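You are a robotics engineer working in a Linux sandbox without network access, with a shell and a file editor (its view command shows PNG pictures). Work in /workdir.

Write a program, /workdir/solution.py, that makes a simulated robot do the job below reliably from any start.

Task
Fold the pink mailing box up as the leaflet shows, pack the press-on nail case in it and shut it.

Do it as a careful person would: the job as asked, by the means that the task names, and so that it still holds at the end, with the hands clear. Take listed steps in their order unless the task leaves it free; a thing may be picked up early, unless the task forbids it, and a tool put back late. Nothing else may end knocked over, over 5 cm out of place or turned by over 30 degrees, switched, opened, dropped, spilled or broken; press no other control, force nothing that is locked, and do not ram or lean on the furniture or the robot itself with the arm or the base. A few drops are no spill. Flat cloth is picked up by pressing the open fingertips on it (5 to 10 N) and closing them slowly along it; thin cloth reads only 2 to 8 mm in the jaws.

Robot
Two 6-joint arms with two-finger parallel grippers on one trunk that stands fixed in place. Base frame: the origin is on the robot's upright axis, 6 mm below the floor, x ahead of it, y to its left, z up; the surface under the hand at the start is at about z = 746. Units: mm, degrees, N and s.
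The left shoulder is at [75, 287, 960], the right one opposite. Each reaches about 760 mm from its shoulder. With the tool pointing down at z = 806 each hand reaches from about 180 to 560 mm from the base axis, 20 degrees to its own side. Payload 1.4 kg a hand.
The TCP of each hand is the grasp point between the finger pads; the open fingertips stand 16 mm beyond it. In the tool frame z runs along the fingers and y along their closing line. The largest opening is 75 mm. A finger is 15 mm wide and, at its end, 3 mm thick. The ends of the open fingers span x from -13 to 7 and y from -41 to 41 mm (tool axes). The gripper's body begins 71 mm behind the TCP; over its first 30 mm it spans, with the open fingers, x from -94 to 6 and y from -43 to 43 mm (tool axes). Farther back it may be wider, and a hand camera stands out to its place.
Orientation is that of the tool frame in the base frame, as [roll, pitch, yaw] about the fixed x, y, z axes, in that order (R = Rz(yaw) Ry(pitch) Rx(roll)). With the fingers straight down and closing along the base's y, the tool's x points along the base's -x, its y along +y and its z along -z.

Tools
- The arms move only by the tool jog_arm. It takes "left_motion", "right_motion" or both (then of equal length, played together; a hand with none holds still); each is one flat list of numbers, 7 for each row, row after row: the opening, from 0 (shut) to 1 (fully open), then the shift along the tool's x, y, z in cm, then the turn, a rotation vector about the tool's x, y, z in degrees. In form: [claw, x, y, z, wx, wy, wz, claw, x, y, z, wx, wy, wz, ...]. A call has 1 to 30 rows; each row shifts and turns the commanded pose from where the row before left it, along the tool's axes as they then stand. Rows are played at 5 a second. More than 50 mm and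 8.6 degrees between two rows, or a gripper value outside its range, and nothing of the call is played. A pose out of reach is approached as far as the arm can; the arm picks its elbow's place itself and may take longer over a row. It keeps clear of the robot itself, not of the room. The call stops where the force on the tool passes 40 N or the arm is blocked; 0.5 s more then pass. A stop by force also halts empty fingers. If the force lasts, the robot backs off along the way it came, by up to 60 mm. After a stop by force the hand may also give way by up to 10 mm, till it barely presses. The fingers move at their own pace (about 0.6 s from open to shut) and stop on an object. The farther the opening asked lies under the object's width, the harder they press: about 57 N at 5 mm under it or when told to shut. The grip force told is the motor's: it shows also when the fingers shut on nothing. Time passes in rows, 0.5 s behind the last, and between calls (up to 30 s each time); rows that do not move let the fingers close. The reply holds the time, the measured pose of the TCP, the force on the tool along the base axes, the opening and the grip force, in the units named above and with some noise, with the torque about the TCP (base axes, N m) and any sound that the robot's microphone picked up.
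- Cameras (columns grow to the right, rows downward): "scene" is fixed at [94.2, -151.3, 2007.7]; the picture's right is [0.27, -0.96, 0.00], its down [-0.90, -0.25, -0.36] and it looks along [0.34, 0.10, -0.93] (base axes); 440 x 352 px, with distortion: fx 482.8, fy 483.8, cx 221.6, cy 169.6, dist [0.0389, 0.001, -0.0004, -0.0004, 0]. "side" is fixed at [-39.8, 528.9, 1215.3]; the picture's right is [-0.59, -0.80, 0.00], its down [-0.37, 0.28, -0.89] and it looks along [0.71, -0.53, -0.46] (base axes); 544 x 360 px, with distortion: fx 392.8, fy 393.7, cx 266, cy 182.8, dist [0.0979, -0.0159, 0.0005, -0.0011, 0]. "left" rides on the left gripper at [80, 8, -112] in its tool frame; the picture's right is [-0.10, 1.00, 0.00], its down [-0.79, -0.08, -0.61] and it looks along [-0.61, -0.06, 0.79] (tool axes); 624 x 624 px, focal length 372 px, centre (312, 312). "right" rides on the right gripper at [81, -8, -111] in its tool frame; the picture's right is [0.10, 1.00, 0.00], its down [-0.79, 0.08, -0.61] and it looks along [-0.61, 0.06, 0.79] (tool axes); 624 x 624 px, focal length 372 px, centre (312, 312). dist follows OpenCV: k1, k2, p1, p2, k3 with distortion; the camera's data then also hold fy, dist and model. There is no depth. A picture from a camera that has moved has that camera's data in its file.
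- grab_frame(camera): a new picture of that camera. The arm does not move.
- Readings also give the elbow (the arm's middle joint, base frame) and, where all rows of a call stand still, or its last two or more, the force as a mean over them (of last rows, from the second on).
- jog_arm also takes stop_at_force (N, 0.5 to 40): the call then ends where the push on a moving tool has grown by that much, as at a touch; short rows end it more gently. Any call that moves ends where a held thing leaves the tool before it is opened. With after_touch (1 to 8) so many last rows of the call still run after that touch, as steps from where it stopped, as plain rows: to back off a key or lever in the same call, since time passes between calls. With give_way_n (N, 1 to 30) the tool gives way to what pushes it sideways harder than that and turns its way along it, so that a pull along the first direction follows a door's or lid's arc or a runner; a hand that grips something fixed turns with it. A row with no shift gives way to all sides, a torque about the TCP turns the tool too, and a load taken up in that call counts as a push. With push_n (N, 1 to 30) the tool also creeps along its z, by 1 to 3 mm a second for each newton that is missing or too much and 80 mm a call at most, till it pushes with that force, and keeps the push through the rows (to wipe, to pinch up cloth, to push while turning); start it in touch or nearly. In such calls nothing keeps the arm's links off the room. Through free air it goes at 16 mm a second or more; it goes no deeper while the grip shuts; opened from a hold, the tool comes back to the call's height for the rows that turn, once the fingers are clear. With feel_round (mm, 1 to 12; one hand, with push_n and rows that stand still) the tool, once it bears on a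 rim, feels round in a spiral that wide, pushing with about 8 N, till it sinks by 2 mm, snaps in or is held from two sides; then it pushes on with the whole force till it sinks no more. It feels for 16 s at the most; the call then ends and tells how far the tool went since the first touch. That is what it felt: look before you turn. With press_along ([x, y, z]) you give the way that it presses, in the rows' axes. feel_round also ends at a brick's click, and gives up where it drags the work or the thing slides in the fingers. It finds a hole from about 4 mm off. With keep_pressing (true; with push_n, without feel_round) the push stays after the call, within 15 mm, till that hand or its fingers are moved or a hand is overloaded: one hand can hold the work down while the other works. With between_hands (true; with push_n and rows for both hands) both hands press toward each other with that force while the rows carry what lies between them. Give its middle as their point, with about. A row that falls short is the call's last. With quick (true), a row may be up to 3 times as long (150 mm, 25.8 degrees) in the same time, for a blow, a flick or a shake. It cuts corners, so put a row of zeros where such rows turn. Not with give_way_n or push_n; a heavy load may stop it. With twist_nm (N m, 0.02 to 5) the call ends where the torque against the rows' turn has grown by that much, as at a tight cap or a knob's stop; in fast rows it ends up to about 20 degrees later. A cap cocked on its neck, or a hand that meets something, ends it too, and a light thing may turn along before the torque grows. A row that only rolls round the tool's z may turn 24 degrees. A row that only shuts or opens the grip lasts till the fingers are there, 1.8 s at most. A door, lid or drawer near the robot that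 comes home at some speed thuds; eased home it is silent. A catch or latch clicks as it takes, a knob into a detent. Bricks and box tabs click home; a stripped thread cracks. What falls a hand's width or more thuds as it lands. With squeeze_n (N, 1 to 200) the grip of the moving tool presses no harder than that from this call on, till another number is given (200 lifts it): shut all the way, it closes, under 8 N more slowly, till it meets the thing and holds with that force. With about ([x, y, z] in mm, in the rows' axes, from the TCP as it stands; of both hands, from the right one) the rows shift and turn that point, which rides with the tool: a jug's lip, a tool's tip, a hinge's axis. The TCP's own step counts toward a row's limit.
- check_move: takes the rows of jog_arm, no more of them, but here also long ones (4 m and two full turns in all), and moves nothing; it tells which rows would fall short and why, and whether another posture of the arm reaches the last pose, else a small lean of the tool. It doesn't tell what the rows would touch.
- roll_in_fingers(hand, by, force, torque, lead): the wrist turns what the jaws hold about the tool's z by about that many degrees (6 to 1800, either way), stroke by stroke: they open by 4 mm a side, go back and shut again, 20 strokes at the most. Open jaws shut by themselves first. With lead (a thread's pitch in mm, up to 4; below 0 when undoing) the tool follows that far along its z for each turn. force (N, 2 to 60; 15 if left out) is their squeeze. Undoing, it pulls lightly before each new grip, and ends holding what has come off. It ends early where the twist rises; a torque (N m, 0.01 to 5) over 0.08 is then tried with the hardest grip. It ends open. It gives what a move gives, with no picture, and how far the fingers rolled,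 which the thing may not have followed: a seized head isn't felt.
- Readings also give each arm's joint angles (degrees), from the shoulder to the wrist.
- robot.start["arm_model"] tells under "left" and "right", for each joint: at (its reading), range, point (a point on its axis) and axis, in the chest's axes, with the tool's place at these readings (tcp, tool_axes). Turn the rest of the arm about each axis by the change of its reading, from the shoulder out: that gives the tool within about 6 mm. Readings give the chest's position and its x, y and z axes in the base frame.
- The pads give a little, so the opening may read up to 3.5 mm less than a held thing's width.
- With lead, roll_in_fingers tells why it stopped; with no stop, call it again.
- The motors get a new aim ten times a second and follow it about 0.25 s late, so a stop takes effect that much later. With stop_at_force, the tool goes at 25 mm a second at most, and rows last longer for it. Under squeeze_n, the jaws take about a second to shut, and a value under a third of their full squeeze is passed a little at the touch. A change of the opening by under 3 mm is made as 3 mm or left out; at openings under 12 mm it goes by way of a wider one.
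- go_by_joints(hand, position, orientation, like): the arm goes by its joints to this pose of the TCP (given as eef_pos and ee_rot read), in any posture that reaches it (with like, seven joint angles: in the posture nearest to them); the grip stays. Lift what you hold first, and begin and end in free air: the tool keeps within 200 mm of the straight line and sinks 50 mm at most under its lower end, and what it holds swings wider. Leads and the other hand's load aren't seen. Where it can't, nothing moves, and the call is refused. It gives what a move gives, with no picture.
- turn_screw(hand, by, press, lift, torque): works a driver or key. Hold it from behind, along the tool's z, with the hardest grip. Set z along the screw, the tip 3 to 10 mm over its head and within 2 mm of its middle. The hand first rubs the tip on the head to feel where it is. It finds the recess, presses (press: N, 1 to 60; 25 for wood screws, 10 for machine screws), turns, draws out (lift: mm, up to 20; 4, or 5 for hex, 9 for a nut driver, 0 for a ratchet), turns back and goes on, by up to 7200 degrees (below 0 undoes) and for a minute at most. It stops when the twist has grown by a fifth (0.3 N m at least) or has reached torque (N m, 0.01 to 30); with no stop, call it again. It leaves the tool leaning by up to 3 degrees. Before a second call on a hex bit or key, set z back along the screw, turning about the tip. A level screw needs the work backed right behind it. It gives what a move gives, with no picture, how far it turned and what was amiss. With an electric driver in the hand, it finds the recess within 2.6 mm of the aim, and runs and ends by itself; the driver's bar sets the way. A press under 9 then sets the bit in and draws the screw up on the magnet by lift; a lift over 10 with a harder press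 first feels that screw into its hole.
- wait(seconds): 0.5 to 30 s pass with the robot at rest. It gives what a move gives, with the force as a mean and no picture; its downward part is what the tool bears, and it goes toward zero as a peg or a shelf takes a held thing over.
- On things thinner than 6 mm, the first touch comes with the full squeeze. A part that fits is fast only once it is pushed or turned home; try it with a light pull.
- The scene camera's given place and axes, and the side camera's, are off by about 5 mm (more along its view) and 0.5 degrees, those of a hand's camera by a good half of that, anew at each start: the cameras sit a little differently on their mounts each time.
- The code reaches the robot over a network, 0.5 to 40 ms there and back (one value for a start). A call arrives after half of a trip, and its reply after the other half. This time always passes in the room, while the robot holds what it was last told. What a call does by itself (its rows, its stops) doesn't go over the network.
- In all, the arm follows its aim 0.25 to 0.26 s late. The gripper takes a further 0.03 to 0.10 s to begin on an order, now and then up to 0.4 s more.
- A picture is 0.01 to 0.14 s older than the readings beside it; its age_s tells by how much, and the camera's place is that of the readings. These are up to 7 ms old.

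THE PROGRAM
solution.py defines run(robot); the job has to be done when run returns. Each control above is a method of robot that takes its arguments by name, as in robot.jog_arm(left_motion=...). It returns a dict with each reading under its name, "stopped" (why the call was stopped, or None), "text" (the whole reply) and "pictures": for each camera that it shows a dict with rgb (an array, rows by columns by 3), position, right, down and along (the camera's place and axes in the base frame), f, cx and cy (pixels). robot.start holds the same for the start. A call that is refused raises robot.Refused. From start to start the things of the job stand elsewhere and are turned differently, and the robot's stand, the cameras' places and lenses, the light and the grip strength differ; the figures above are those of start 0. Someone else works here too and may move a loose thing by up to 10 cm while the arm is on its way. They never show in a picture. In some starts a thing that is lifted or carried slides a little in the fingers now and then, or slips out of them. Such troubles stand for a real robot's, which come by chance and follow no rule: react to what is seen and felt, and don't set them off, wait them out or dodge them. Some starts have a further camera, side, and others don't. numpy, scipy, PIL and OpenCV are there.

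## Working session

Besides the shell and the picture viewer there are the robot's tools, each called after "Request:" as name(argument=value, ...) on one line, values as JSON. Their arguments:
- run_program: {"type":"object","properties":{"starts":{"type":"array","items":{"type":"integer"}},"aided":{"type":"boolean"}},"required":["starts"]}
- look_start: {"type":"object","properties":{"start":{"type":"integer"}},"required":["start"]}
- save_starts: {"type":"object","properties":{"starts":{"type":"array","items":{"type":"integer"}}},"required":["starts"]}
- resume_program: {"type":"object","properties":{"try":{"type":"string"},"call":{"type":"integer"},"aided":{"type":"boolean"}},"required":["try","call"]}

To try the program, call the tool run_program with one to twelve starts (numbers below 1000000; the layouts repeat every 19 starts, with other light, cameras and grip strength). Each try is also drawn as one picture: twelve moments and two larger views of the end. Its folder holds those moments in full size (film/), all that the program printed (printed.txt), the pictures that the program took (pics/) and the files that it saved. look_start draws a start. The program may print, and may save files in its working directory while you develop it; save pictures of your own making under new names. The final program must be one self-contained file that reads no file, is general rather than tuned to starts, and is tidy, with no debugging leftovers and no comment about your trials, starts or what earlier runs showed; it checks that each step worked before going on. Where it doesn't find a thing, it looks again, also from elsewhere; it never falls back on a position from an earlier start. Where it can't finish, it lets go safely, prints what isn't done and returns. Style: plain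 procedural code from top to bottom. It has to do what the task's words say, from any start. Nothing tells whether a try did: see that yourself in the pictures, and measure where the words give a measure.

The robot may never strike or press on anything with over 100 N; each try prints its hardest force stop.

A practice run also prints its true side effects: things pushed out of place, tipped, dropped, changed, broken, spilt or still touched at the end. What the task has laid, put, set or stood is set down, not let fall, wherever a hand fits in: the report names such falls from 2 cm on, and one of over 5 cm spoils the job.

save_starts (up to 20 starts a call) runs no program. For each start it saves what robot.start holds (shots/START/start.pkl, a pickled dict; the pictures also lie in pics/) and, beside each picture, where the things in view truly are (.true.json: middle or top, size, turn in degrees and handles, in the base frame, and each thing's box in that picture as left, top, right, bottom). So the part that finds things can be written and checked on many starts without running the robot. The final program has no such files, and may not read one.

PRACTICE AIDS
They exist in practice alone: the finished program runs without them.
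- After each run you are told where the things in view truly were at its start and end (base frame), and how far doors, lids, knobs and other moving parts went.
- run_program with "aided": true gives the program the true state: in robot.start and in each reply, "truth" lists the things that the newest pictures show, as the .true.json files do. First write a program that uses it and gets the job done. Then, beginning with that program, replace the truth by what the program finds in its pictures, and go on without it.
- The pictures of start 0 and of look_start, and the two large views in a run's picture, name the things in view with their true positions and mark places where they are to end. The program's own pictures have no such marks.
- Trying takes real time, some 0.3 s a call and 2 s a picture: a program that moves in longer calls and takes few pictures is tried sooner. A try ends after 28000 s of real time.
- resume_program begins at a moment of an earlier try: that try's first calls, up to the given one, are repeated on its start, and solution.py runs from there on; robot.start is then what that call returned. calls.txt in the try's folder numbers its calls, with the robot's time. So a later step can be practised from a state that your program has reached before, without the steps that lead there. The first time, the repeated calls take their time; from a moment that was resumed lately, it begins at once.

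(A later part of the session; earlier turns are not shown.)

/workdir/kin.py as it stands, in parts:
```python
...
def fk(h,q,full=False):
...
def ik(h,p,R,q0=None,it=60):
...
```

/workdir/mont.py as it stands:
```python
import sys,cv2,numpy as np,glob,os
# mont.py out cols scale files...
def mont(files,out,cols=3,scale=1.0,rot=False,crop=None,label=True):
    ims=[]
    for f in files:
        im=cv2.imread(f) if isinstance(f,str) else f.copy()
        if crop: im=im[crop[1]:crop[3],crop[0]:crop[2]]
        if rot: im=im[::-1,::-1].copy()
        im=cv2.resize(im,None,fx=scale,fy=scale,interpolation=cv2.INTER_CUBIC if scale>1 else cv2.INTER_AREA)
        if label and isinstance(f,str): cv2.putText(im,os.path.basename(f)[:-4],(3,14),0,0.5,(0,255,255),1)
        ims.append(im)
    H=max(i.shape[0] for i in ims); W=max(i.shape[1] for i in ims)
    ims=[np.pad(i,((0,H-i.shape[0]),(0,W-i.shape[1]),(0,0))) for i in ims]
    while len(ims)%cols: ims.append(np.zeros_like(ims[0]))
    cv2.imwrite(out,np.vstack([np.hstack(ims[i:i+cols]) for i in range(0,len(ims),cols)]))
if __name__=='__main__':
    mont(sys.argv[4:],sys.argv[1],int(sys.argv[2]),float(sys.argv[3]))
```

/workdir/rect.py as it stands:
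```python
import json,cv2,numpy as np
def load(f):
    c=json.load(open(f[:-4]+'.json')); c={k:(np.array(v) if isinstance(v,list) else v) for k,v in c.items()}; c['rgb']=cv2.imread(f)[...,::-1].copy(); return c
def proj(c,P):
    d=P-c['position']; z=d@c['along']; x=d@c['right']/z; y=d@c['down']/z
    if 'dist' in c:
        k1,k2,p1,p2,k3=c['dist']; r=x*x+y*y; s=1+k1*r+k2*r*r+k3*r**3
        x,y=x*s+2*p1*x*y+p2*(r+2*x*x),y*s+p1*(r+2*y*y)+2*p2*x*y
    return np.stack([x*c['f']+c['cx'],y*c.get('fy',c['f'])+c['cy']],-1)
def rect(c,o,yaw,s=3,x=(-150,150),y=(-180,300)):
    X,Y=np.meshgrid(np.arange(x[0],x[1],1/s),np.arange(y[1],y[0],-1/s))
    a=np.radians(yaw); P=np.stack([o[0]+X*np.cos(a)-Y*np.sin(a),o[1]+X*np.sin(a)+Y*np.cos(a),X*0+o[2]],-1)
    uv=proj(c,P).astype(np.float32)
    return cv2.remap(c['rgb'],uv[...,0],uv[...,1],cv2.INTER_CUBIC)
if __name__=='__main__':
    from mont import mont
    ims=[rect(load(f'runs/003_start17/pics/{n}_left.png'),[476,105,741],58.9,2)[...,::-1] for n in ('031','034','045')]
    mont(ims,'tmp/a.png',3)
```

```bash
cd /workdir; head -28 runs/004_start0/printed.txt; cat > fr.py <<'E'
import pickle,sys,numpy as np,kin
np.set_printoptions(precision=2,suppress=True,linewidth=200)
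L=pickle.load(open(sys.argv[1],'rb'))
for h in ('left','right'):
    prev=None
    for r,c in L[8:34]:
        q=np.array(r[h+'_joint angles'])[kin.J]; qc,e=kin.ik(h,*c[h],q)
        if prev is not None and h=='left': print(h,(qc-prev).round(0),q-qc)
        prev=qc
print()
for r,c in L[-17:]:
        h='left';q=np.array(r[h+'_joint angles'])[kin.J]; qc,e=kin.ik(h,*c[h],q); print(qc,q-qc)
E
python3 fr.py runs/004_start0/log.pkl; python3 -c "
from mont import *
f=sorted(glob.glob('runs/004_start0/pics/*_right.png'))[1:]
mont(f[:6],'tmp/a.png',3,1,True)"
```

```text
 l t6 at [390.5  42.  854.9] err [-1.4  0.  -5.1] [0.7 0.4 0.2] F [2.69, -2.22, -0.14] w 74.9
 l t7 at [389.9  41.4 855.3] err [-2.  -0.6 -4.7] [0.5 0.5 0.2] F [1.7, -1.32, -0.29] w 0.0
 l t10 at [387.6   7.6 858. ] err [ 0.1 -1.  -2. ] [ 0.1  0.2 -0.6] F [2.08, -1.83, 0.39] w 0.0
 l t12 at [407.6 -18.1 854.2] err [-0.4  0.  -5.8] [ 0.2  0.3 -0.1] F [2.01, -1.25, 0.16] w 0.0
 l t16 at [417.7  64.3 856.7] err [-0.9  1.8 -3.3] [0.5 0.5 0.6] F [2.42, -1.54, -0.16] w 0.0
 l t18 at [451.   58.  856.5] err [-1.  -0.1 -3.5] [0.3 0.3 0.6] F [2.08, -1.99, -0.06] w 0.0
775 l t72 at [489.1  27.9 783.9] err [5.1 0.9 8.9] [-0.5 -0.8  1. ] F [-0.59, 0.51, 0.59] w 0.0
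770 l t73 at [489.4  27.6 779.6] err [5.4 0.6 9.6] [-0.6 -0.9  1. ] F [0.0, -0.11, 0.85] w 0.0
765 l t74 at [488.7  27.8 774. ] err [4.7 0.8 9. ] [-0.5 -0.9  1. ] F [-0.95, 0.55, 0.78] w 0.0
760 l t76 at [489.5  27.6 769.1] err [5.5 0.6 9.1] [-0.5 -0.9  0.9] F [0.59, -0.5, 0.97] w 0.0
755 l t77 at [489.5  27.1 767.8] err [ 5.5  0.1 12.8] [-0.6 -0.9  0.9] F [0.72, -0.05, 2.56] w 0.0
750 l t78 at [489.5  27.  767.3] err [ 5.5  0.  17.3] [-0.6 -0.9  0.9] F [-0.14, 0.48, 4.07] w 0.0
745 l t79 at [489.7  27.1 767. ] err [ 5.7  0.1 22. ] [-0.6 -0.9  0.9] F [-0.49, 0.92, 5.27] w 0.0
740 l t80 at [489.7  27.1 766.6] err [ 5.7  0.1 26.6] [-0.6 -0.9  0.9] F [-1.12, 0.84, 7.17] w 0.0
735 l t81 at [489.8  27.  766.2] err [ 5.8  0.  31.2] [-0.5 -1.   0.9] F [-1.0, 0.03, 10.42] w 0.0
740 l t82 at [489.9  27.1 766.5] err [ 5.9  0.1 26.5] [-0.5 -1.   0.9] F [-0.4, 0.32, 9.44] w 0.0
745 l t84 at [490.1  27.3 766.8] err [ 6.1  0.3 21.8] [-0.5 -1.   0.9] F [-0.52, -0.03, 8.79] w 0.0
750 l t85 at [490.   27.4 767.1] err [ 6.   0.4 17.1] [-0.5 -1.   0.9] F [-1.58, 1.21, 6.82] w 0.0
755 l t86 at [489.8  27.1 767.5] err [ 5.8  0.1 12.5] [-0.5 -1.   0.9] F [-0.37, 0.07, 5.7] w 0.0
760 l t87 at [489.7  27.2 767.8] err [5.7 0.2 7.8] [-0.5 -1.   0.9] F [-0.27, -0.15, 4.64] w 0.0
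765 l t88 at [489.6  27.1 768.2] err [5.6 0.1 3.2] [-0.5 -1.   0.9] F [0.01, -0.24, 2.73] w 0.0
770 l t89 at [489.5  27.3 768.7] err [ 5.5  0.3 -1.3] [-0.5 -1.   0.9] F [0.32, -0.01, 0.43] w 0.0
  ! stopped in row 2 (left hand): the force on the tool changed by as much as was asked; the commanded pose now lies on the row's line, as far along as the tool got {}
 l t92 at [490.3  27.5 768.1] err [0. 0. 0.] [0. 0. 0.] F [0.2, 0.0, 2.0] w 0.0
time_s: 92.4
left_eef_pos: [490.3, 27.5, 768.1]
left_ee_rot: [179.9, 16.1, 148.9]
left_wrist_force: [0.2, 0.0, 2.0]
left [-13. -17.  42. -48.  -6.  85.] [ 0.2   0.91 -0.81  0.7  -0.36 -0.44]
left [  3.  -0. -10.   8.   3.  -8.] [-0.21  0.54  1.09 -0.95 -0.4   0.38]
left [-1. -4.  1.  9.  9. 26.] [ 0.22  0.76  0.02 -0.58 -0.39 -0.4 ]
left [ -4.  -3.   4.   1.  -7. -35.] [ 0.36  0.52  0.03 -0.84  0.39  0.82]
left [  4. -13.  22. -18.  -1. -10.] [-0.19  0.43 -0.12  0.11  0.35  0.65]
left [  2.  28. -33.  22.   4.  36.] [-0.   -1.31  1.45 -0.92 -0.14 -0.13]
left [-10. -14.  17. -12.  -4.  -1.] [ 0.27  0.78 -0.22  0.22  0.49  0.35]
left [  3.  12. -22.  25.   3.   7.] [-0.24 -1.01  1.01 -0.6  -0.57 -0.34]
left [  2. -16.  22. -16.   1. -21.] [-0.26  0.73 -0.39  0.21 -0.02  0.73]
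left [  4.  -5.  12. -14.  -6. -28.] [-0.34  0.87 -0.74  0.72  0.41  0.56]
left [  1.  18. -32.  28.   5.  25.] [-0.13 -0.84  0.88 -0.51 -0.45 -0.12]
left [ -6.  -2.  15. -30.  -3.   6.] [ 0.4   0.67 -0.41  0.48  0.62 -0.05]
left [-2.  1.  0. 11.  3. 18.] [ 0.22 -0.29  0.19 -0.98 -0.16  0.05]
left [  7.  13. -33.  22.  -3. -32.] [-0.33 -0.97  0.67 -0.4   0.14  0.78]
left [-3. -0.  8. -5.  4. 15.] [ 0.3  -0.48  0.03 -0.05 -0.33 -0.08]
left [  4.  -8.  17. -22.   0.  -7.] [-0.22  1.03 -0.65  0.59 -0.11  0.6 ]
left [  0.  10. -30.  41.  -3.  22.] [-0.02 -0.84  0.66 -0.14  0.38  0.13]
left [ -5. -17.  27. -25.  -4. -21.] [ 0.31  0.68 -0.32  0.14  0.67  0.79]
left [  3.  -3.   8. -18.   8.  -2.] [-0.3   1.06 -0.79  0.72 -0.29  0.79]
left [ -1.   8. -11.  16.  -4.  17.] [ 0.15 -0.42  0.02  0.11  0.35 -0.3 ]
left [ -4. -20.  30. -18.  -1. -10.] [ 0.6   0.93 -0.93  0.74  0.49  1.06]
left [ -0.  16. -17.  -1.  -1. -22.] [ 0.17 -0.7   0.71 -0.02  0.53  0.86]
left [ 8.  1. -5. 18.  1. -5.] [-0.23 -0.85  0.79 -0.83 -0.26  0.62]
left [ -6.   5. -14.   7.   5.  49.] [ 0.3  -0.67  0.12  0.12 -0.49 -0.05]
left [ 10.  24. -23.  -1.  -3. -21.] [-0.38 -1.07  0.57 -0.3   0.2   0.64]

[32.83 55.25 64.02 44.65 90.58  1.66] [-0.23  1.05 -0.02 -0.55 -0.08 -0.26]
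[32.7  55.71 63.14 45.06 90.55  1.54] [-0.1   0.59  0.76 -0.46 -0.05 -0.14]
[32.58 56.17 62.28 45.47 90.51  1.42] [ 0.02  0.23  0.72 -0.47 -0.01 -0.02]
[32.46 56.65 61.36 45.9  90.48  1.31] [ 0.04 -0.35  0.54 -0.5   0.02  0.09]
[32.34 57.13 60.45 46.33 90.44  1.19] [ 0.16 -0.63  0.75 -0.53  0.06  0.21]
[32.22 57.63 59.5  46.78 90.41  1.07] [ 0.18 -0.53  0.6  -0.48  0.09  0.23]
[32.1  58.13 58.55 47.23 90.38  0.96] [ 0.2  -0.63  0.75 -0.53  0.12  0.24]
[31.98 58.64 57.57 47.7  90.34  0.85] [ 0.32 -0.84  0.83 -0.6   0.16  0.25]
[31.86 59.16 56.57 48.17 90.31  0.73] [ 0.34 -0.86  1.13 -0.87  0.19  0.37]
[31.98 58.64 57.55 47.71 90.34  0.85] [ 0.32 -0.34  0.05 -0.31  0.16  0.25]
[32.1  58.14 58.53 47.25 90.38  0.96] [ 0.2   0.16 -0.53  0.05  0.12  0.14]
[32.22 57.63 59.49 46.79 90.41  1.07] [ 0.08  0.67 -0.49  0.31  0.09  0.03]
[32.34 57.14 60.43 46.34 90.44  1.19] [ 0.06  1.16 -0.43  0.26  0.06  0.01]
[32.46 56.66 61.35 45.9  90.48  1.31] [ 0.04  1.04 -0.15  0.2   0.02 -0.11]
[32.58 56.18 62.26 45.48 90.51  1.42] [-0.08  1.12 -0.26  0.22 -0.01 -0.22]
[32.7  55.71 63.14 45.06 90.55  1.54] [-0.1   1.29 -0.64  0.44 -0.05 -0.24]
[32.83 55.25 64.02 44.65 90.58  1.66] [-0.13  1.45 -0.92  0.65 -0.08 -0.26]
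```

View /workdir/tmp/a.png

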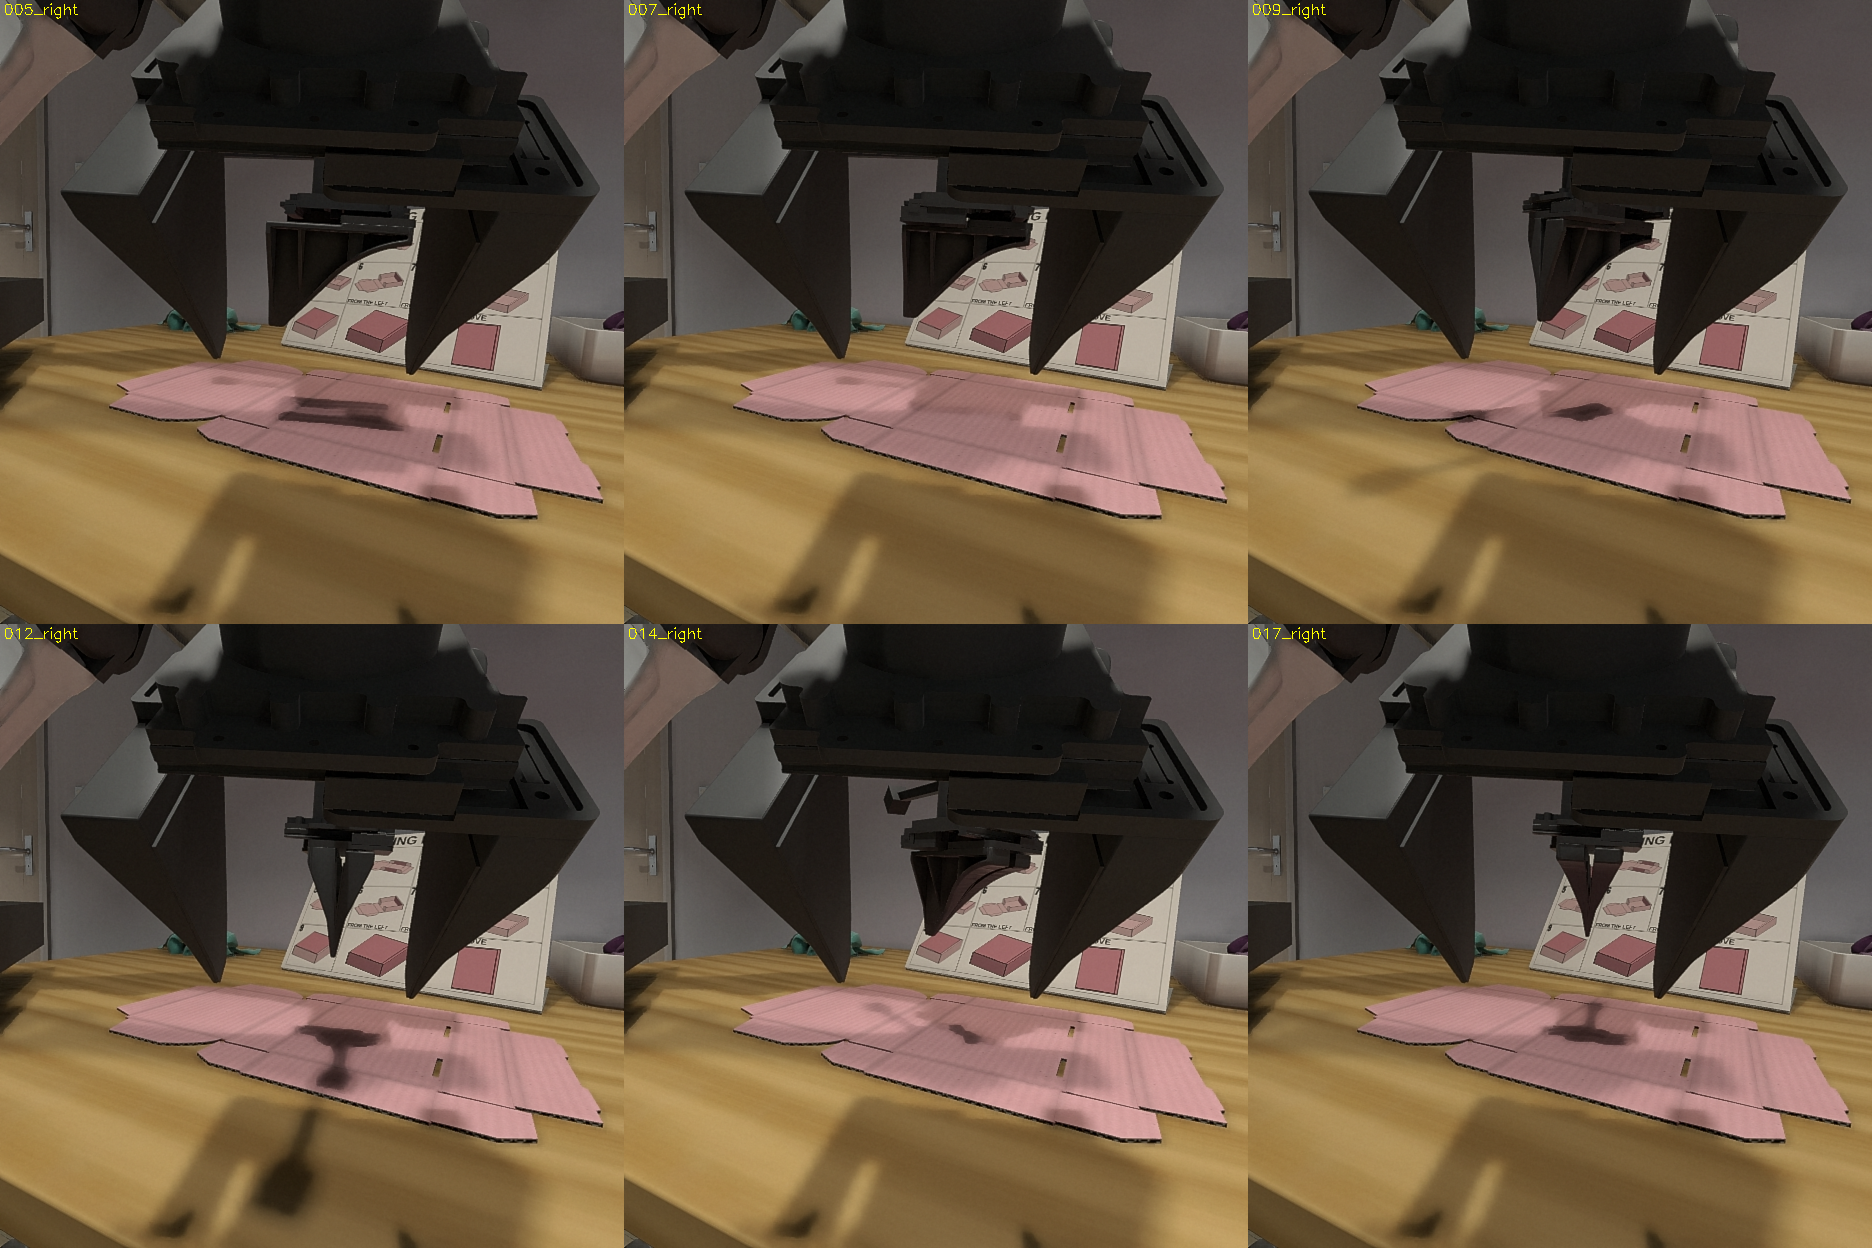

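```bash
cd /workdir; cat > fing.py <<'E'
from rect import *; from mont import mont; import pickle,kin
from scipy.spatial.transform import Rotation as Rot
L=pickle.load(open('runs/004_start0/log.pkl','rb'))
ims=[]
for n,i,ax in (('007',3,0),('012',5,1)):
    c=load(f'runs/004_start0/pics/{n}_right.png'); r=L[i][0]
    p=np.array(r['left_eef_pos']); R=Rot.from_euler('xyz',r['left_ee_rot'],degrees=True).as_matrix()
    s=5; U,V=np.meshgrid(np.arange(-110,60,1/s) if ax==0 else np.arange(-85,85,1/s),np.arange(-120,30,1/s))
    P=p+U[...,None]*R[:,ax]+V[...,None]*R[:,2]
    uv=proj(c,P).astype(np.float32); im=cv2.remap(c['rgb'],uv[...,0],uv[...,1],cv2.INTER_CUBIC)
    im=((im/255.)**.5*255).astype(np.uint8)
    for k in range(0,170,10): im[:,k*s]=im[:,k*s]//2+100
    for k in range(0,150,10): im[k*s]=im[k*s]//2+100
    im[120*s]=(255,0,0); im[:,(110 if ax==0 else 85)*s]=(255,0,0)
    ims.append(im[...,::-1])
mont(ims,'tmp/a.png',2)
E
python3 fing.py
```

```text
(no output)
```

View /workdir/tmp/a.png

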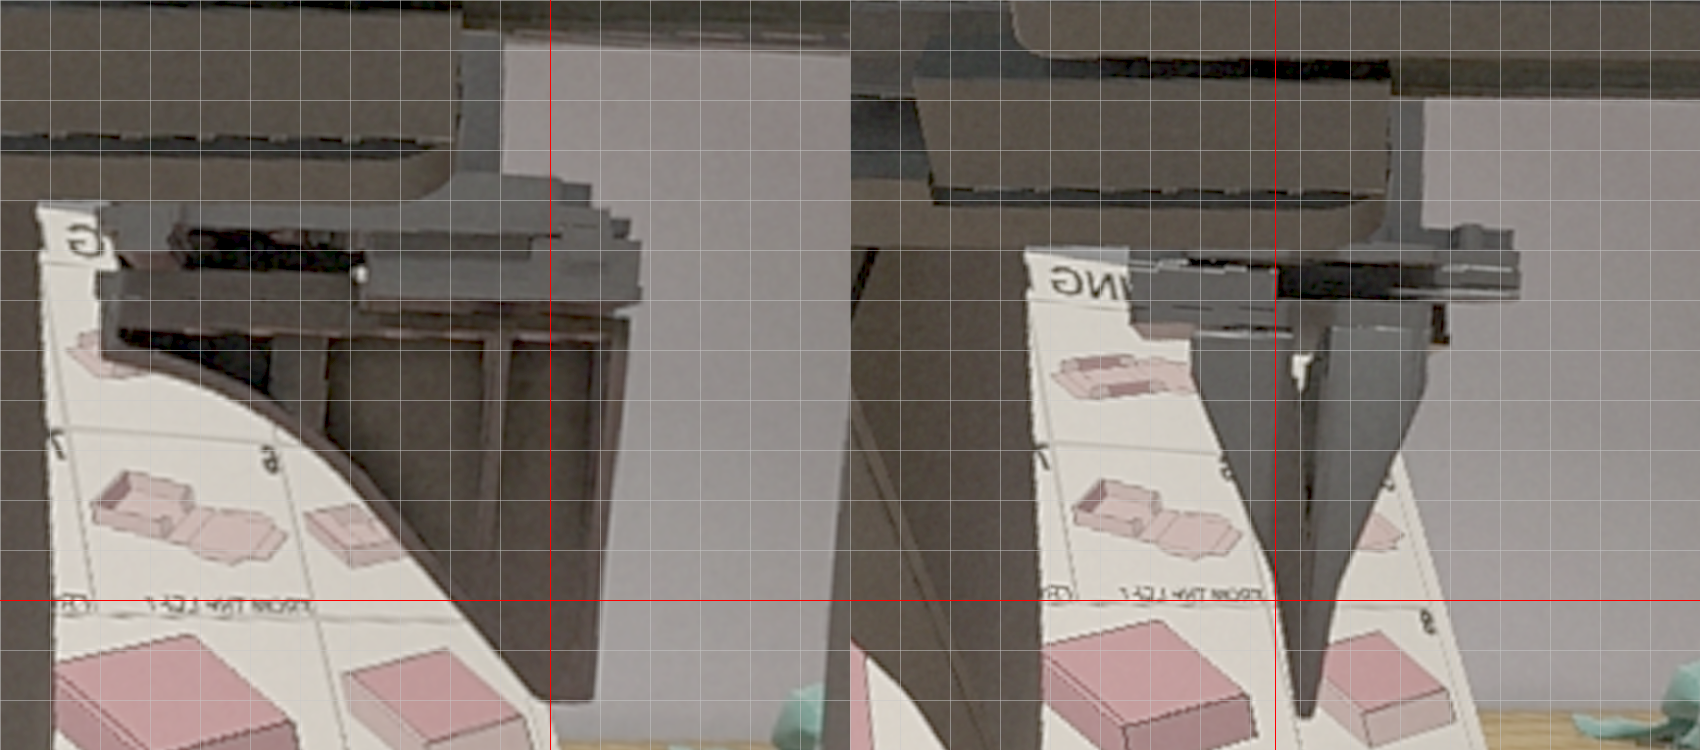

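```bash
cd /workdir; cat > fr2.py <<'E'
import pickle,sys,numpy as np,kin
np.set_printoptions(precision=2,suppress=True,linewidth=200)
L=pickle.load(open(sys.argv[1],'rb'))
h='left'
for r,c in L[-36:-17:2]+L[12:18]+L[-16::3]:
    q=np.array(r[h+'_joint angles'])[kin.J]; qc,e=kin.ik(h,*c[h],q)
    P,Q,pts,axs=kin.fk(h,q,True)
    F=np.array(r.get(h+'_mean force',r[h+'_wrist_force'])); T=np.array(r[h+'_torque'])
    tau=np.cross(axs,(P-pts)/1000)@F+axs@T
    print(q-qc,tau,tau/np.radians(q-qc))
E
python3 fr2.py runs/004_start0/log.pkl
```

```text
[-0.38 -1.07  0.57 -0.3   0.2   0.64] [-0.56  0.22  0.81  0.75  0.19 -0.03] [  84.54  -11.63   82.18 -140.82   54.93   -2.91]
[-0.38 -0.89 -0.47  0.36  0.2   0.54] [ 0.02 -0.4  -0.22 -0.01  0.03  0.02] [-2.59 25.91 27.06 -2.14  7.42  2.48]
[-0.38 -0.85 -0.41  0.25  0.2   0.54] [ 0.01 -0.59 -0.48 -0.18 -0.02  0.05] [ -2.12  40.04  66.8  -41.58  -6.37   5.07]
[-0.38 -1.67 -0.84  1.4   0.2   0.54] [-0.18 -1.89 -0.91  0.02  0.09 -0.01] [26.83 64.86 62.45  0.89 25.   -1.42]
[-0.28 -2.64 -1.05  2.69  0.2   0.54] [-0.1  -3.16 -1.35  0.24  0.05  0.04] [21.35 68.58 73.15  5.04 13.93  3.91]
[-0.38 -2.64 -1.05  2.59  0.2   0.54] [-0.04 -4.41 -2.19  0.01  0.06 -0.01] [  5.8   95.49 119.04   0.13  17.23  -0.78]
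[-0.38 -1.67 -0.74  1.3   0.2   0.54] [-0.11 -2.86 -1.05  0.4   0.03  0.01] [16.48 98.33 81.29 17.84  8.    1.18]
[-0.38 -0.75 -0.31 -0.05  0.2   0.54] [ 0.09 -2.23 -1.15 -0.06 -0.06  0.07] [-13.26 169.75 212.59  77.49 -18.02   7.25]
[-0.38  0.11  0.13 -1.34  0.2   0.54] [-0.07 -0.27 -0.21 -0.08  0.02 -0.01] [  10.98 -145.2   -91.46    3.53    4.74   -1.49]
[-0.38 -3.87 -1.57  4.43  0.3   0.54] [-0.03 -0.96 -0.52 -0.03  0.03 -0.03] [ 5.19 14.13 19.17 -0.44  4.85 -2.93]
[ 0.36  0.52  0.03 -0.84  0.39  0.82] [-0.24 -0.1  -0.79 -0.62  0.09 -0.01] [  -38.36   -10.52 -1439.29    42.13    13.61    -0.66]
[-0.19  0.43 -0.12  0.11  0.35  0.65] [-0.12 -0.09 -0.63 -0.43  0.06 -0.05] [  37.33  -12.22  293.47 -223.4     9.55   -4.16]
[-0.   -1.31  1.45 -0.92 -0.14 -0.13] [ 0.08  0.69  1.12  0.62 -0.07 -0.04] [-1221.16   -29.99    44.35   -38.52    29.67    18.22]
[ 0.27  0.78 -0.22  0.22  0.49  0.35] [ 0.03 -0.05 -0.87 -0.67 -0.01  0.05] [   5.92   -3.66  222.31 -173.     -1.49    8.75]
[-0.24 -1.01  1.01 -0.6  -0.57 -0.34] [-0.02  0.32  0.67  0.42  0.   -0.03] [  5.82 -18.28  38.23 -40.32  -0.12   4.97]
[-0.26  0.73 -0.39  0.21 -0.02  0.73] [ 0.2  -0.12 -0.87 -0.66 -0.08  0.06] [ -44.1    -9.65  128.61 -178.12  251.09    4.54]
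[-0.1   0.59  0.76 -0.46 -0.05 -0.14] [ 0.04  0.29  0.44  0.29 -0.05 -0.03] [-22.99  28.2   33.07 -36.85  65.12  11.58]
[ 0.16 -0.63  0.75 -0.53  0.06  0.21] [ 0.4   0.77  1.27  0.96 -0.14  0.04] [ 139.59  -69.47   96.31 -103.35 -135.77   11.51]
[ 0.32 -0.84  0.83 -0.6   0.16  0.25] [ 0.12  0.24  0.85  0.78 -0.01  0.03] [ 22.1  -16.74  58.59 -74.83  -3.7    6.79]
[ 0.2   0.16 -0.53  0.05  0.12  0.14] [ 0.23 -0.92 -0.94 -0.53 -0.07  0.03] [  65.31 -326.63  102.56 -582.22  -34.54   13.06]
[ 0.04  1.04 -0.15  0.2   0.02 -0.11] [-0.41 -0.09 -0.85 -0.88  0.14 -0.01] [-553.97   -4.81  320.   -256.65  354.97    6.87]
[-0.13  1.45 -0.92  0.65 -0.08 -0.26] [ 0.06 -0.39 -1.11 -0.97 -0.01 -0.05] [-26.85 -15.3   69.16 -85.1    5.64   9.95]
```

```bash
cd /workdir; cat > ex.py <<'E'
"""experiment helpers"""
import numpy as np, os, sys, time, pickle
from scipy.spatial.transform import Rotation as Rot
import kin
np.set_printoptions(precision=1,suppress=True,linewidth=200)
class G: pass
S=G()
H=('left','right')
KP=np.array([80,80,80,10,10,10.])
LAG=np.array([.27,.85,.7,.55,.38,.42])
def pose(h,r=None):
    r=r or S.r
    return np.array(r[h+'_eef_pos'],float), Rot.from_euler('xyz',r[h+'_ee_rot'],degrees=True).as_matrix()
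def joints(h,r=None): return np.array((r or S.r)[h+'_joint angles'])[kin.J]
def Rz(a): return Rot.from_euler('z',a,degrees=True).as_matrix()
def Ry(a): return Rot.from_euler('y',a,degrees=True).as_matrix()
def Rx(a): return Rot.from_euler('x',a,degrees=True).as_matrix()
DOWN=np.diag([-1.,1,-1])
TIP=np.array([0,0,16.])
def ori(yaw,pitch=0,roll=0):
    "lean outward by pitch towards yaw; roll about the vertical before leaning"
    return Rz(yaw)@Ry(-pitch)@Rz(roll)@DOWN
def got(r):
    S.r=r; S.n+=1; note(r)
    S.log.append(({k:v for k,v in r.items() if k!='pictures'},dict(S.cmd)))
def sync(h):
    p,R=pose(h)
    S.cmd[h]=(p,R)
    got(S.robot.go_by_joints(hand=h,position=S.r[h+'_eef_pos'],orientation=S.r[h+'_ee_rot'],like=S.r[h+'_joint angles']))
    S.q[h]=kin.ik(h,p,R,joints(h))[0]; S.dir[h]=np.zeros(6); S.F[h]=np.zeros(3)
def begin(robot,state=None):
    S.robot=robot; S.r=robot.start; S.log=[]; S.n=0; S.hist={}
    S.cmd={h:pose(h) for h in H}; S.g={h:min(1,S.r[h+'_gripper_width']/74.9) for h in H}
    S.q={};S.dir={};S.F={}
    S.T={}; note(S.r)
    if state:
        d=pickle.load(open(state,'rb')); S.__dict__.update(d); note(S.r)
    else:
        for h in H: sync(h)
def mark(name):
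    pickle.dump({k:v for k,v in S.__dict__.items() if k not in('robot','r','log')},open(name+'.pkl','wb')); print('MARK',name,'call',S.n)
def note(r):
    for t in r.get('truth',[]): S.T[t['name'].replace('pink mailing box ','')]=t
def save(): pickle.dump(S.log,open('log.pkl','wb'))
def want(h): return kin.fk(h,S.q[h])
def line(a,b,pt,mm,deg,n=None):
    w=Rot.from_matrix(a[1].T@b[1]).as_rotvec(); pa=a[0]+a[1]@pt; pb=b[0]+b[1]@pt
    n=n or max(1,int(np.ceil(max(np.linalg.norm(pb-pa)/mm,np.degrees(np.linalg.norm(w))/deg))))
    out=[]
    for i in range(1,n+1):
        R=a[1]@Rot.from_rotvec(w*i/n).as_matrix(); out.append((pa+(pb-pa)*i/n-R@pt,R))
    return out
def send(Q,**kw):
    "Q: hand -> list of (joint command, grip)"
    rows={}
    n=max(len(x) for x in Q.values())
    Q={h:[(*kin.fk(h,q),g) for q,g in (x+[x[-1]]*n)[:n]] for h,x in Q.items()}
    last=dict(S.cmd); P={h:[] for h in Q}
    for i in range(n):
        m=max(len(line(last[h],Q[h][i][:2],np.zeros(3),48,8.3)) for h in Q)
        for h in Q:
            P[h]+=[(p,R,Q[h][i][2]) for p,R in line(last[h],Q[h][i][:2],np.zeros(3),0,0,m)]; last[h]=Q[h][i][:2]
    n=len(P[h])
    for i in range(0,n,30):
        args={}
        for h in P:
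            out=[]
            for p,R,g in P[h][i:i+30]:
                p0,R0=S.cmd[h]
                out+=[g,*(R0.T@(p-p0)/10),*np.degrees(Rot.from_matrix(R0.T@R).as_rotvec())]
                S.cmd[h]=(p,R); S.g[h]=g
            args[h+'_motion']=[float(x) for x in out]
        got(S.robot.jog_arm(**args,**kw))
        extra=[k for k in S.r if not k.startswith(('left_','right_','chest','stopped','text','time_s','truth','pictures')) and 'joints allow' not in k]
        if extra or S.r['stopped']: print('  !',S.n,S.r['stopped'],{k:S.r[k] for k in extra})
        if S.r['stopped'] or any('short' in k for k in extra):
            for h in P: sync(h)
            return False
    return True
def give(h,q,F,pt=TIP):
    P,R,pts,axs=kin.fk(h,q,True)
    return np.degrees(np.cross(axs,(P+R@pt-pts)/1000)@F/KP)
def plan(h,P,pt=TIP):
    "P: list of (p,R,g,F)"
    out=[]
    for p,R,g,F in P:
        q,e=kin.ik(h,p,R,S.q[h])
        if e>1: print('  unreachable',h,p,q,e)
        S.dir[h]=np.clip(S.dir[h]+(q-S.q[h])/.15,-1,1); S.q[h]=q; S.F[h]=np.array(F,float)
        out.append((q+LAG*S.dir[h]+give(h,q,S.F[h],pt),g))
    return out
def path(h,p=None,R=None,g=None,F=(0,0,0),pt=TIP,mm=30,deg=7,n=None,hold=0):
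    a=want(h); R=a[1] if R is None else R; pt=np.array(pt,float)
    p=a[0]+a[1]@pt if p is None else np.array(p,float); g=S.g[h] if g is None else g
    L=line(a,(p-R@pt,R),pt,mm,deg,n); F0=S.F[h]; F=np.array(F,float)
    P=[(p,R,g,F0+(F-F0)*(i+1)/len(L)) for i,(p,R) in enumerate(L)]
    S.g[h]=g
    return plan(h,P+[P[-1]]*hold,pt)
def go(h,*a,**k): return send({h:path(h,*a,**k)})
def settle(h,n=3,tol=1.0):
    for i in range(n):
        p,R=pose(h); w=want(h)
        if np.linalg.norm(p+R@TIP-w[0]-w[1]@TIP)<tol: break
        e=S.q[h]-kin.ik(h,p,R,joints(h))[0]
        S.dir[h]=np.clip(e/.1,-1,1)
        send({h:[(S.q[h]+LAG*S.dir[h]*(1+.15*i),S.g[h])]})
def show(h,tag='',pt=TIP):
    p,R=pose(h); c,C=want(h); p=p+R@pt; c=c+C@pt
    print(tag,h[0],S.n,'at',tob(p),'err',S.B[1].T@(p-c),'dq',(joints(h)-S.q[h]),'F',S.B[1].T@S.r.get(h+'_mean force',S.r[h+'_wrist_force']),'w',S.r[h+'_gripper_width'])
def pic(c):
    r=S.robot.grab_frame(camera=c); S.n+=1; note(r); return r['pictures'][c]
def ang(*n): return {k:S.T[k]['now'] for k in n}
def box():
    b=S.T['pink mailing box']; o=np.array(b['centre']); o[2]-=1.5
    a,c=[np.array(S.T[k]['pivot']) for k in ('front wall','back wall')]
    S.yaw=np.degrees(np.arctan2(*(c-a)[1::-1]))-90
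    S.B=(o,Rz(S.yaw)); return o,round(S.yaw,1),b['tilt']
def B(x,y,z): return S.B[0]+S.B[1]@[x,y,z]
def V(x,y,z): return S.B[1]@[x,y,z]
def tob(p): return S.B[1].T@(p-S.B[0])
def bo(yaw,pitch=0,roll=0): return ori(S.yaw+yaw,pitch,roll)
E
cat > solution.py <<'E'
import sys; sys.path.insert(0,'/workdir')
from ex import *
def run(robot):
    begin(robot); print(box())
    L,Rr=H
    go(L,B(30,20,60),bo(-70,15),0); show(L); settle(L); show(L)
    go(L,B(30,20,3),mm=15); show(L)
    go(L,F=(0,0,-10),n=3); show(L)
    pt=np.array([0,37.5,16]); R=bo(0,30,90)
    if (R@pt)[2]>(R@(pt*[1,-1,1]))[2]: pt=pt*[1,-1,1]
    go(Rr,B(-145,0,50),R,1,pt=pt); show(Rr,pt=pt); settle(Rr); show(Rr,pt=pt)
    go(Rr,B(-145,0,1),pt=pt,mm=15); show(Rr,pt=pt)
    go(Rr,F=(0,0,-2),pt=pt,n=2); show(Rr,pt=pt)
    pic(Rr); pic('scene')
    mark('a')
    z=tob(pose(Rr)[0]+pose(Rr)[1]@pt)[2]
    go(Rr,B(-130,0,z),F=(0,0,-1),pt=pt,mm=5); show(Rr,pt=pt)
    go(Rr,F=V(3,0,-1),pt=pt,n=4); show(Rr,pt=pt);  print(ang('left side'),box())
    pic(Rr)
    for x,dz in ((-130,0),(-130,4),(-129,8),(-128,12),(-120,12),(-112,14),(-100,22),(-88,28),(-75,28),(-65,24)):
        go(Rr,B(x,0,z+dz),F=V(3 if x<-125 else 1,0,0),pt=pt,n=2); show(Rr,pt=pt); print(ang('left side','left back ear','left front ear'),box())
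        if x in(-128,-100,-65): pic(Rr)
    go(Rr,B(-150,0,40),pt=pt,mm=15); show(Rr,pt=pt); print(ang('left side'),box())
    for i in range(3):
        got(robot.wait(seconds=4)); print(ang('left side'))
    pic(Rr)
    save()
E
```

```text
(no output)
```

Request:
run_program(starts=[0], aided=true)

```text
start 0: the program ran to its end; ended at 44 s after 35 calls; force stops 0; side effects: nail box is still touched; picture: runs/005_start0/film.png
truly, at the start (base frame, mm): pink mailing box middle [484.0, 27.0, 748.0], turned 38.0 degrees; press-on nail case middle [670.0, -242.0, 757.0], turned -140.0 degrees; pink mailing box inside top [482.0, 29.0, 749.0], turned 38.0 degrees; pink mailing box left lid wing middle [296.0, 107.0, 748.0], turned to 0.0 degrees (shut 90.0, open 0.0); pink mailing box left front ear middle [456.0, -113.0, 748.0], turned to -0.0 degrees (shut 90.0, open 0.0); pink mailing box left side middle [399.0, -40.0, 748.0], turned to 0.0 degrees (shut 90.0, open 0.0); pink mailing box left back ear middle [343.0, 31.0, 748.0], turned to 0.0 degrees (shut 90.0, open 0.0); pink mailing box lid middle [374.0, 165.0, 748.0], turned to 0.0 degrees (shut 90.0, open 0.0); pink mailing box lid flap middle [324.0, 229.0, 748.0], turned to 0.0 degrees (shut 90.0, open 0.0); pink mailing box back wall middle [427.0, 98.0, 748.0], turned to -0.0 degrees (shut 90.0, open 0.0); pink mailing box front wall middle [540.0, -44.0, 748.0], turned to -0.0 degrees (shut 90.0, open 0.0); pink mailing box wall top middle [555.0, -63.0, 748.0], turned to -0.0 degrees (shut 90.0, open 0.0); pink mailing box inner wall middle [570.0, -83.0, 748.0], turned to 0.0 degrees (shut 90.0, open 0.0); pink mailing box right lid wing middle [449.0, 228.0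, 748.0], turned to 0.0 degrees (shut 90.0, open 0.0); pink mailing box right back ear middle [512.0, 165.0, 748.0], turned to 0.0 degrees (shut 90.0, open 0.0); pink mailing box right side middle [568.0, 94.0, 748.0], turned to 0.0 degrees (shut 90.0, open 0.0)
truly, at the end (base frame, mm): pink mailing box middle [484.0, 27.0, 748.0], turned 38.0 degrees; press-on nail case middle [670.0, -242.0, 757.0], turned -140.0 degrees; pink mailing box inside top [483.0, 29.0, 749.0], turned 38.0 degrees; pink mailing box back wall middle [427.0, 98.0, 748.0], turned to 0.0 degrees (shut 90.0, open 0.0); pink mailing box left side middle [399.0, -40.0, 748.0], turned to 0.0 degrees (shut 90.0, open 0.0); pink mailing box right side middle [568.0, 94.0, 748.0], turned to 0.0 degrees (shut 90.0, open 0.0); pink mailing box right back ear middle [512.0, 165.0, 748.0], turned to 0.0 degrees (shut 90.0, open 0.0); pink mailing box left front ear middle [456.0, -113.0, 748.0], turned to -0.0 degrees (shut 90.0, open 0.0); pink mailing box front wall middle [540.0, -44.0, 748.0], turned to -0.0 degrees (shut 90.0, open 0.0); pink mailing box left back ear middle [343.0, 31.0, 748.0], turned to 0.0 degrees (shut 90.0, open 0.0); pink mailing box right front ear middle [626.0, 21.0, 748.0], turned to -0.0 degrees (shut 90.0, open 0.0); pink mailing box wall top middle [555.0, -63.0, 748.0], turned to -0.0 degrees (shut 90.0, open 0.0); pink mailing box lid middle [374.0, 166.0, 748.0], turned to -0.0 degrees (shut 90.0, open 0.0); pink mailing box right lid wing middle [449.0, 228.0, 748.0], turned to 0.0 degrees (shut 90.0, open 0.0); pink mailing box inner wall middle [571.0, -83.0, 748.0], turned to -0.0 degrees (shut 90.0, open 0.0); pink mailing box left lid wing middle [296.0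, 107.0, 748.0], turned to -0.0 degrees (shut 90.0, open 0.0)
truly, parts that move: pink mailing box left lid wing turns from 90 (shut) to 0 (open) degrees: 0 at the start, 0 to 0 on the way, -0 at the end; pink mailing box left front ear turns from 90 (shut) to 0 (open) degrees: -0 at the start, -0 to -0 on the way, -0 at the end; pink mailing box left side turns from 90 (shut) to 0 (open) degrees: 0 at the start, 0 to 0 on the way, 0 at the end; pink mailing box left back ear turns from 90 (shut) to 0 (open) degrees: 0 at the start, 0 to 0 on the way, 0 at the end; pink mailing box lid turns from 90 (shut) to 0 (open) degrees: 0 at the start, 0 to 0 on the way, -0 at the end; pink mailing box lid flap turns from 90 (shut) to 0 (open) degrees: 0 at the start, 0 to 0 on the way, 0 at the end; pink mailing box back wall turns from 90 (shut) to 0 (open) degrees: -0 at the start, -0 to -0 on the way, 0 at the end; pink mailing box front wall turns from 90 (shut) to 0 (open) degrees: -0 at the start, -0 to -0 on the way, -0 at the end
[484. ,  27. , 746.5]), np.float64(38.2), 0)
 r 19 at [-101.6    0.5   23.6] err [28.4  0.5 17.8] dq [-0.3 -0.6 -1.4 -3.7 -0.1 -0.9] F [-0.4  0.1 -2.4] w 74.9
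{'left side': 0.0, 'left back ear': 0.0, 'left front ear': -0.0} (array([484. ,  27. , 746.5]), np.float64(38.2), 0)
 r 20 at [-102.6    0.5   25.7] err [26.4  0.5 15.8] dq [-0.3 -0.5 -1.1 -3.9 -0.1 -0.9] F [-0.7  0.8 -0.6] w 74.9
{'left side': 0.0, 'left back ear': 0.0, 'left front ear': -0.0} (array([484. ,  27. , 746.5]), np.float64(38.2), 0)
 r 21 at [-101.4    0.7   29.2] err [26.6  0.7 15.3] dq [-0.3 -0.4 -1.1 -4.1 -0.1 -0.9] F [-0.1 -0.2 -1.5] w 74.9
{'left side': 0.0, 'left back ear': 0.0, 'left front ear': -0.0} (array([484. ,  27. , 746.5]), np.float64(38.2), 0)
 r 23 at [-110.3   -0.1   18.9] err [ 9.7 -0.1  5. ] dq [-0.2 -0.1 -0.2 -1.7 -0.3 -0.8] F [-1.1  0.5  0.9] w 74.9
{'left side': 0.0, 'left back ear': 0.0, 'left front ear': -0.0} (array([484. ,  27. , 746.5]), np.float64(38.2), 0)
 r 24 at [-104.3    0.5   19.7] err [7.8 0.5 3.8] dq [-0.1 -0.2 -0.1 -1.6 -0.2 -0.7] F [-1.4 -0.2  0.5] w 74.9
{'left side': 0.0, 'left back ear': 0.0, 'left front ear': -0.0} (array([484. ,  27. , 746.5]), np.float64(38.2), 0)
 r 25 at [-91.8  -0.   27.6] err [ 8.2 -0.   3.7] dq [-0.2  0.  -0.2 -1.6 -0.2 -0.6] F [-1.6 -0.  -0.2] w 74.9
{'left side': 0.0, 'left back ear': 0.0, 'left front ear': -0.0} (array([484. ,  27. , 746.5]), np.float64(38.2), 0)
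 r 27 at [-80.5   0.1  32.5] err [7.5 0.1 2.7] dq [-0.1 -0.1  0.1 -1.8 -0.3 -0.5] F [-1.3  0.4  0.2] w 74.9
{'left side': 0.0, 'left back ear': 0.0, 'left front ear': -0.0} (array([484. ,  27. , 746.5]), np.float64(38.2), 0)
 r 28 at [-68.5   0.9  32.3] err [6.5 0.9 2.4] dq [-0.  -0.1  0.3 -2.  -0.2 -0.4] F [-1.8 -0.4  0.3] w 74.9
{'left side': 0.0, 'left back ear': 0.0, 'left front ear': -0.0} (array([484. ,  27. , 746.5]), np.float64(38.2), 0)
  ! 29 None {'right hand out of reach, approached as far as the arm can': 'row 2 (row 2: the arm would meet the other arm; short by 5.0 mm and 0.0 degrees)'}
 r 29 at [-64.9   0.4  32.6] err [0.1 0.4 6.8] dq [ 0.  -1.9  2.2 -2.2 -0.1 -0.4] F [-0.5  0.2  0.4] w 74.9
{'left side': 0.0, 'left back ear': 0.0, 'left front ear': -0.0} (array([484. ,  27. , 746.5]), np.float64(38.2), 0)
 r 31 at [-158.5    1.7   43.3] err [-8.5  1.7  3.3] dq [ 0.4 -1.9  1.9 -0.1  0.2  0.4] F [ 0.8 -0.8 -0.9] w 74.9
{'left side': 0.0} (array([484. ,  27. , 746.5]), np.float64(38.2), 0)
{'left side': 0.0}
{'left side': 0.0}
{'left side': 0.0}
```

```bash
cd /workdir; head -18 runs/005_start0/printed.txt; python3 -c "
from mont import *
f=sorted(glob.glob('runs/005_start0/pics/*_right.png'))[1:]
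mont(f[:3],'tmp/a.png',3,.8,True)"
```

```text
(array([484. ,  27. , 746.5]), np.float64(38.2), 0)
 l 3 at [32.4 19.5 60.7] err [ 2.4 -0.5  0.7] dq [-0.2 -0.1  0.1 -0.3 -0.1 -0.1] F [-2.3  4.6  0.2] w 0.0
 l 4 at [30.3 20.7 60.1] err [0.3 0.7 0.1] dq [-0.   0.1 -0.1  0.3 -0.  -0. ] F [-0.6  2.  -0.5] w 0.0
 l 5 at [29.2 20.4  5.1] err [-0.8  0.4  2.1] dq [ 0.1 -0.3  0.1  0.3 -0.  -0. ] F [-1.8  1.4  3.1] w 0.0
 l 6 at [29.7 21.8  2.1] err [-0.3  1.8 -0.9] dq [ 0.1 -0.   0.2  0.1  0.4 -0. ] F [-0.9 -0.3 14.2] w 0.0
 r 7 at [-147.4   -1.    46.8] err [-2.4 -1.  -3.2] dq [-0.1  0.2  0.5 -0.4 -0.  -0.2] F [ 0.4 -1.2  0.9] w 74.9
 r 10 at [-148.9   -0.4   48.4] err [-3.9 -0.4 -1.6] dq [ 0.  -0.2  0.7 -0.1  0.2  0.3] F [ 2.7  0.  -1.5] w 74.9
 r 11 at [-149.5    1.     2.4] err [-4.5  1.   1.4] dq [ 0.3 -0.6  0.3  0.9  0.5  0.5] F [-1.5  0.8  6.6] w 74.9
 r 12 at [-149.8    0.3    1.9] err [-4.8  0.3  0.9] dq [ 0.3 -0.5  0.4  0.7  0.6  0.5] F [-1.6  0.7  6.7] w 74.9
MARK a call 14
 r 15 at [-148.7   -0.7    2.1] err [-18.7  -0.7   0.2] dq [ 0.4 -1.3  0.6  4.5  0.6  0.6] F [-7.2  1.2  8.1] w 74.9
 r 16 at [-147.5   -1.2    2.2] err [-17.5  -1.2   0.3] dq [ 0.3 -1.2  0.1  4.9  0.6  0.3] F [-9.1  2.   9.7] w 74.9
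{'left side': 0.0} (array([484. ,  27. , 746.5]), np.float64(38.2), 0)
 r 18 at [-107.2    0.2   13.2] err [22.8  0.2 11.3] dq [-0.2  0.1 -1.5 -2.7  0.  -0.6] F [-0.2  0.5 -0.2] w 74.9
{'left side': 0.0, 'left back ear': 0.0, 'left front ear': -0.0} (array([484. ,  27. , 746.5]), np.float64(38.2), 0)
 r 19 at [-101.6    0.5   23.6] err [28.4  0.5 17.8] dq [-0.3 -0.6 -1.4 -3.7 -0.1 -0.9] F [-0.4  0.1 -2.4] w 74.9
{'left side': 0.0, 'left back ear': 0.0, 'left front ear': -0.0} (array([484. ,  27. , 746.5]), np.float64(38.2), 0)
 r 20 at [-102.6    0.5   25.7] err [26.4  0.5 15.8] dq [-0.3 -0.5 -1.1 -3.9 -0.1 -0.9] F [-0.7  0.8 -0.6] w 74.9
```

View /workdir/tmp/a.png

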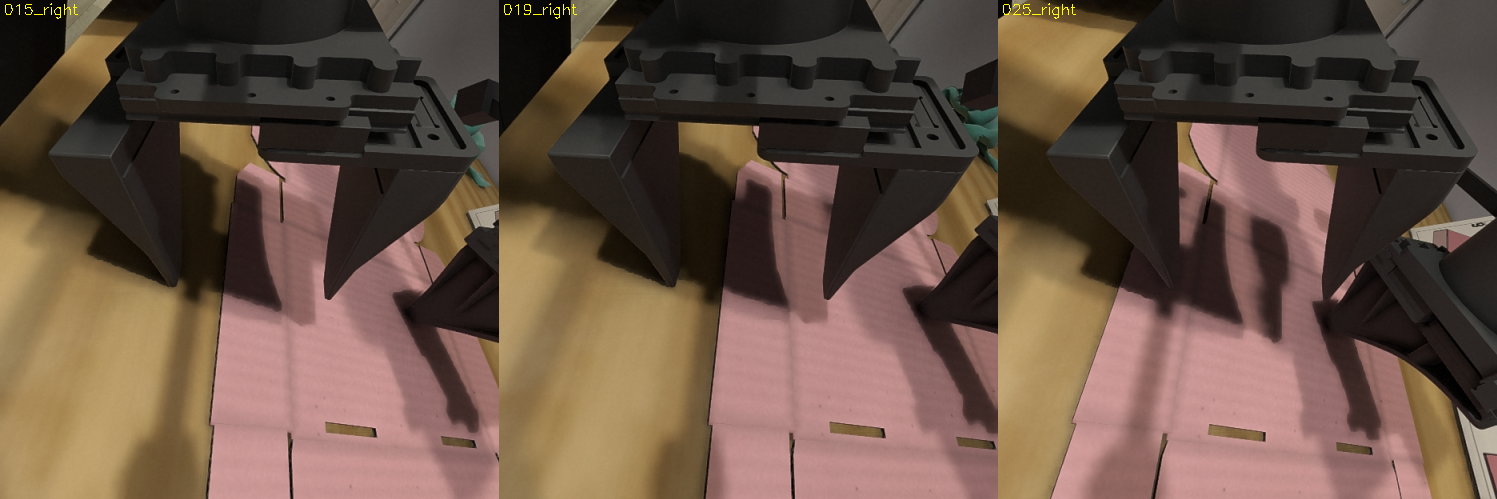

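```bash
cd /workdir; python3 - <<'E'
s=open('ex.py').read()
s=s.replace("return o,round(S.yaw,1),b['tilt']","return '%s %.1f t%s'%(o,S.yaw,b['tilt'])")
s+='''
def at(h,pt=TIP):
    p,R=pose(h); return tob(p+R@pt)
def low(R,w):
    pt=np.array([0,w/2,16.]); return pt if (R@pt)[2]<(R@(pt*[1,-1,1]))[2] else pt*[1,-1,1]
'''
open('ex.py','w').write(s)
E
cat > solution.py <<'E'
import sys; sys.path.insert(0,'/workdir')
from ex import *
def run(robot):
    begin(robot); print(box())
    L,Rr=H
    go(L,B(50,30,60),bo(-70,15),0)
    go(L,B(50,30,3),mm=15)
    go(L,F=(0,0,-10),n=3); show(L)
    R=bo(0,10,90); pt=low(R,50)
    go(Rr,B(-133,-10,20),R,50/75,pt=pt); show(Rr,pt=pt)
    mark('a')
    go(Rr,B(-133,-10,2),pt=pt,mm=5); show(Rr,pt=pt)
    z=at(Rr,pt)[2]
    pic(Rr)
    go(Rr,B(-128,-10,z),pt=pt,n=2); show(Rr,pt=pt)
    go(Rr,F=V(2,0,0),pt=pt,n=4); show(Rr,pt=pt);  print(ang('left side'),box())
    for x,dz in ((-128,2),(-128,4),(-128,8),(-127,12),(-125,18),(-120,25),(-112,32),(-100,32),(-88,30),(-75,28),(-65,24)):
        go(Rr,B(x,-10,z+dz),F=V(2,0,0),pt=pt,n=2); show(Rr,pt=pt); print(ang('left side','left back ear','left front ear'),box())
        if dz in(8,25,24): pic(Rr)
    go(Rr,B(-150,0,40),pt=pt,mm=15); show(Rr,pt=pt); print(ang('left side'),box())
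    for i in range(3):
        got(robot.wait(seconds=4)); print(ang('left side'))
    save()
E
```

```text
(no output)
```

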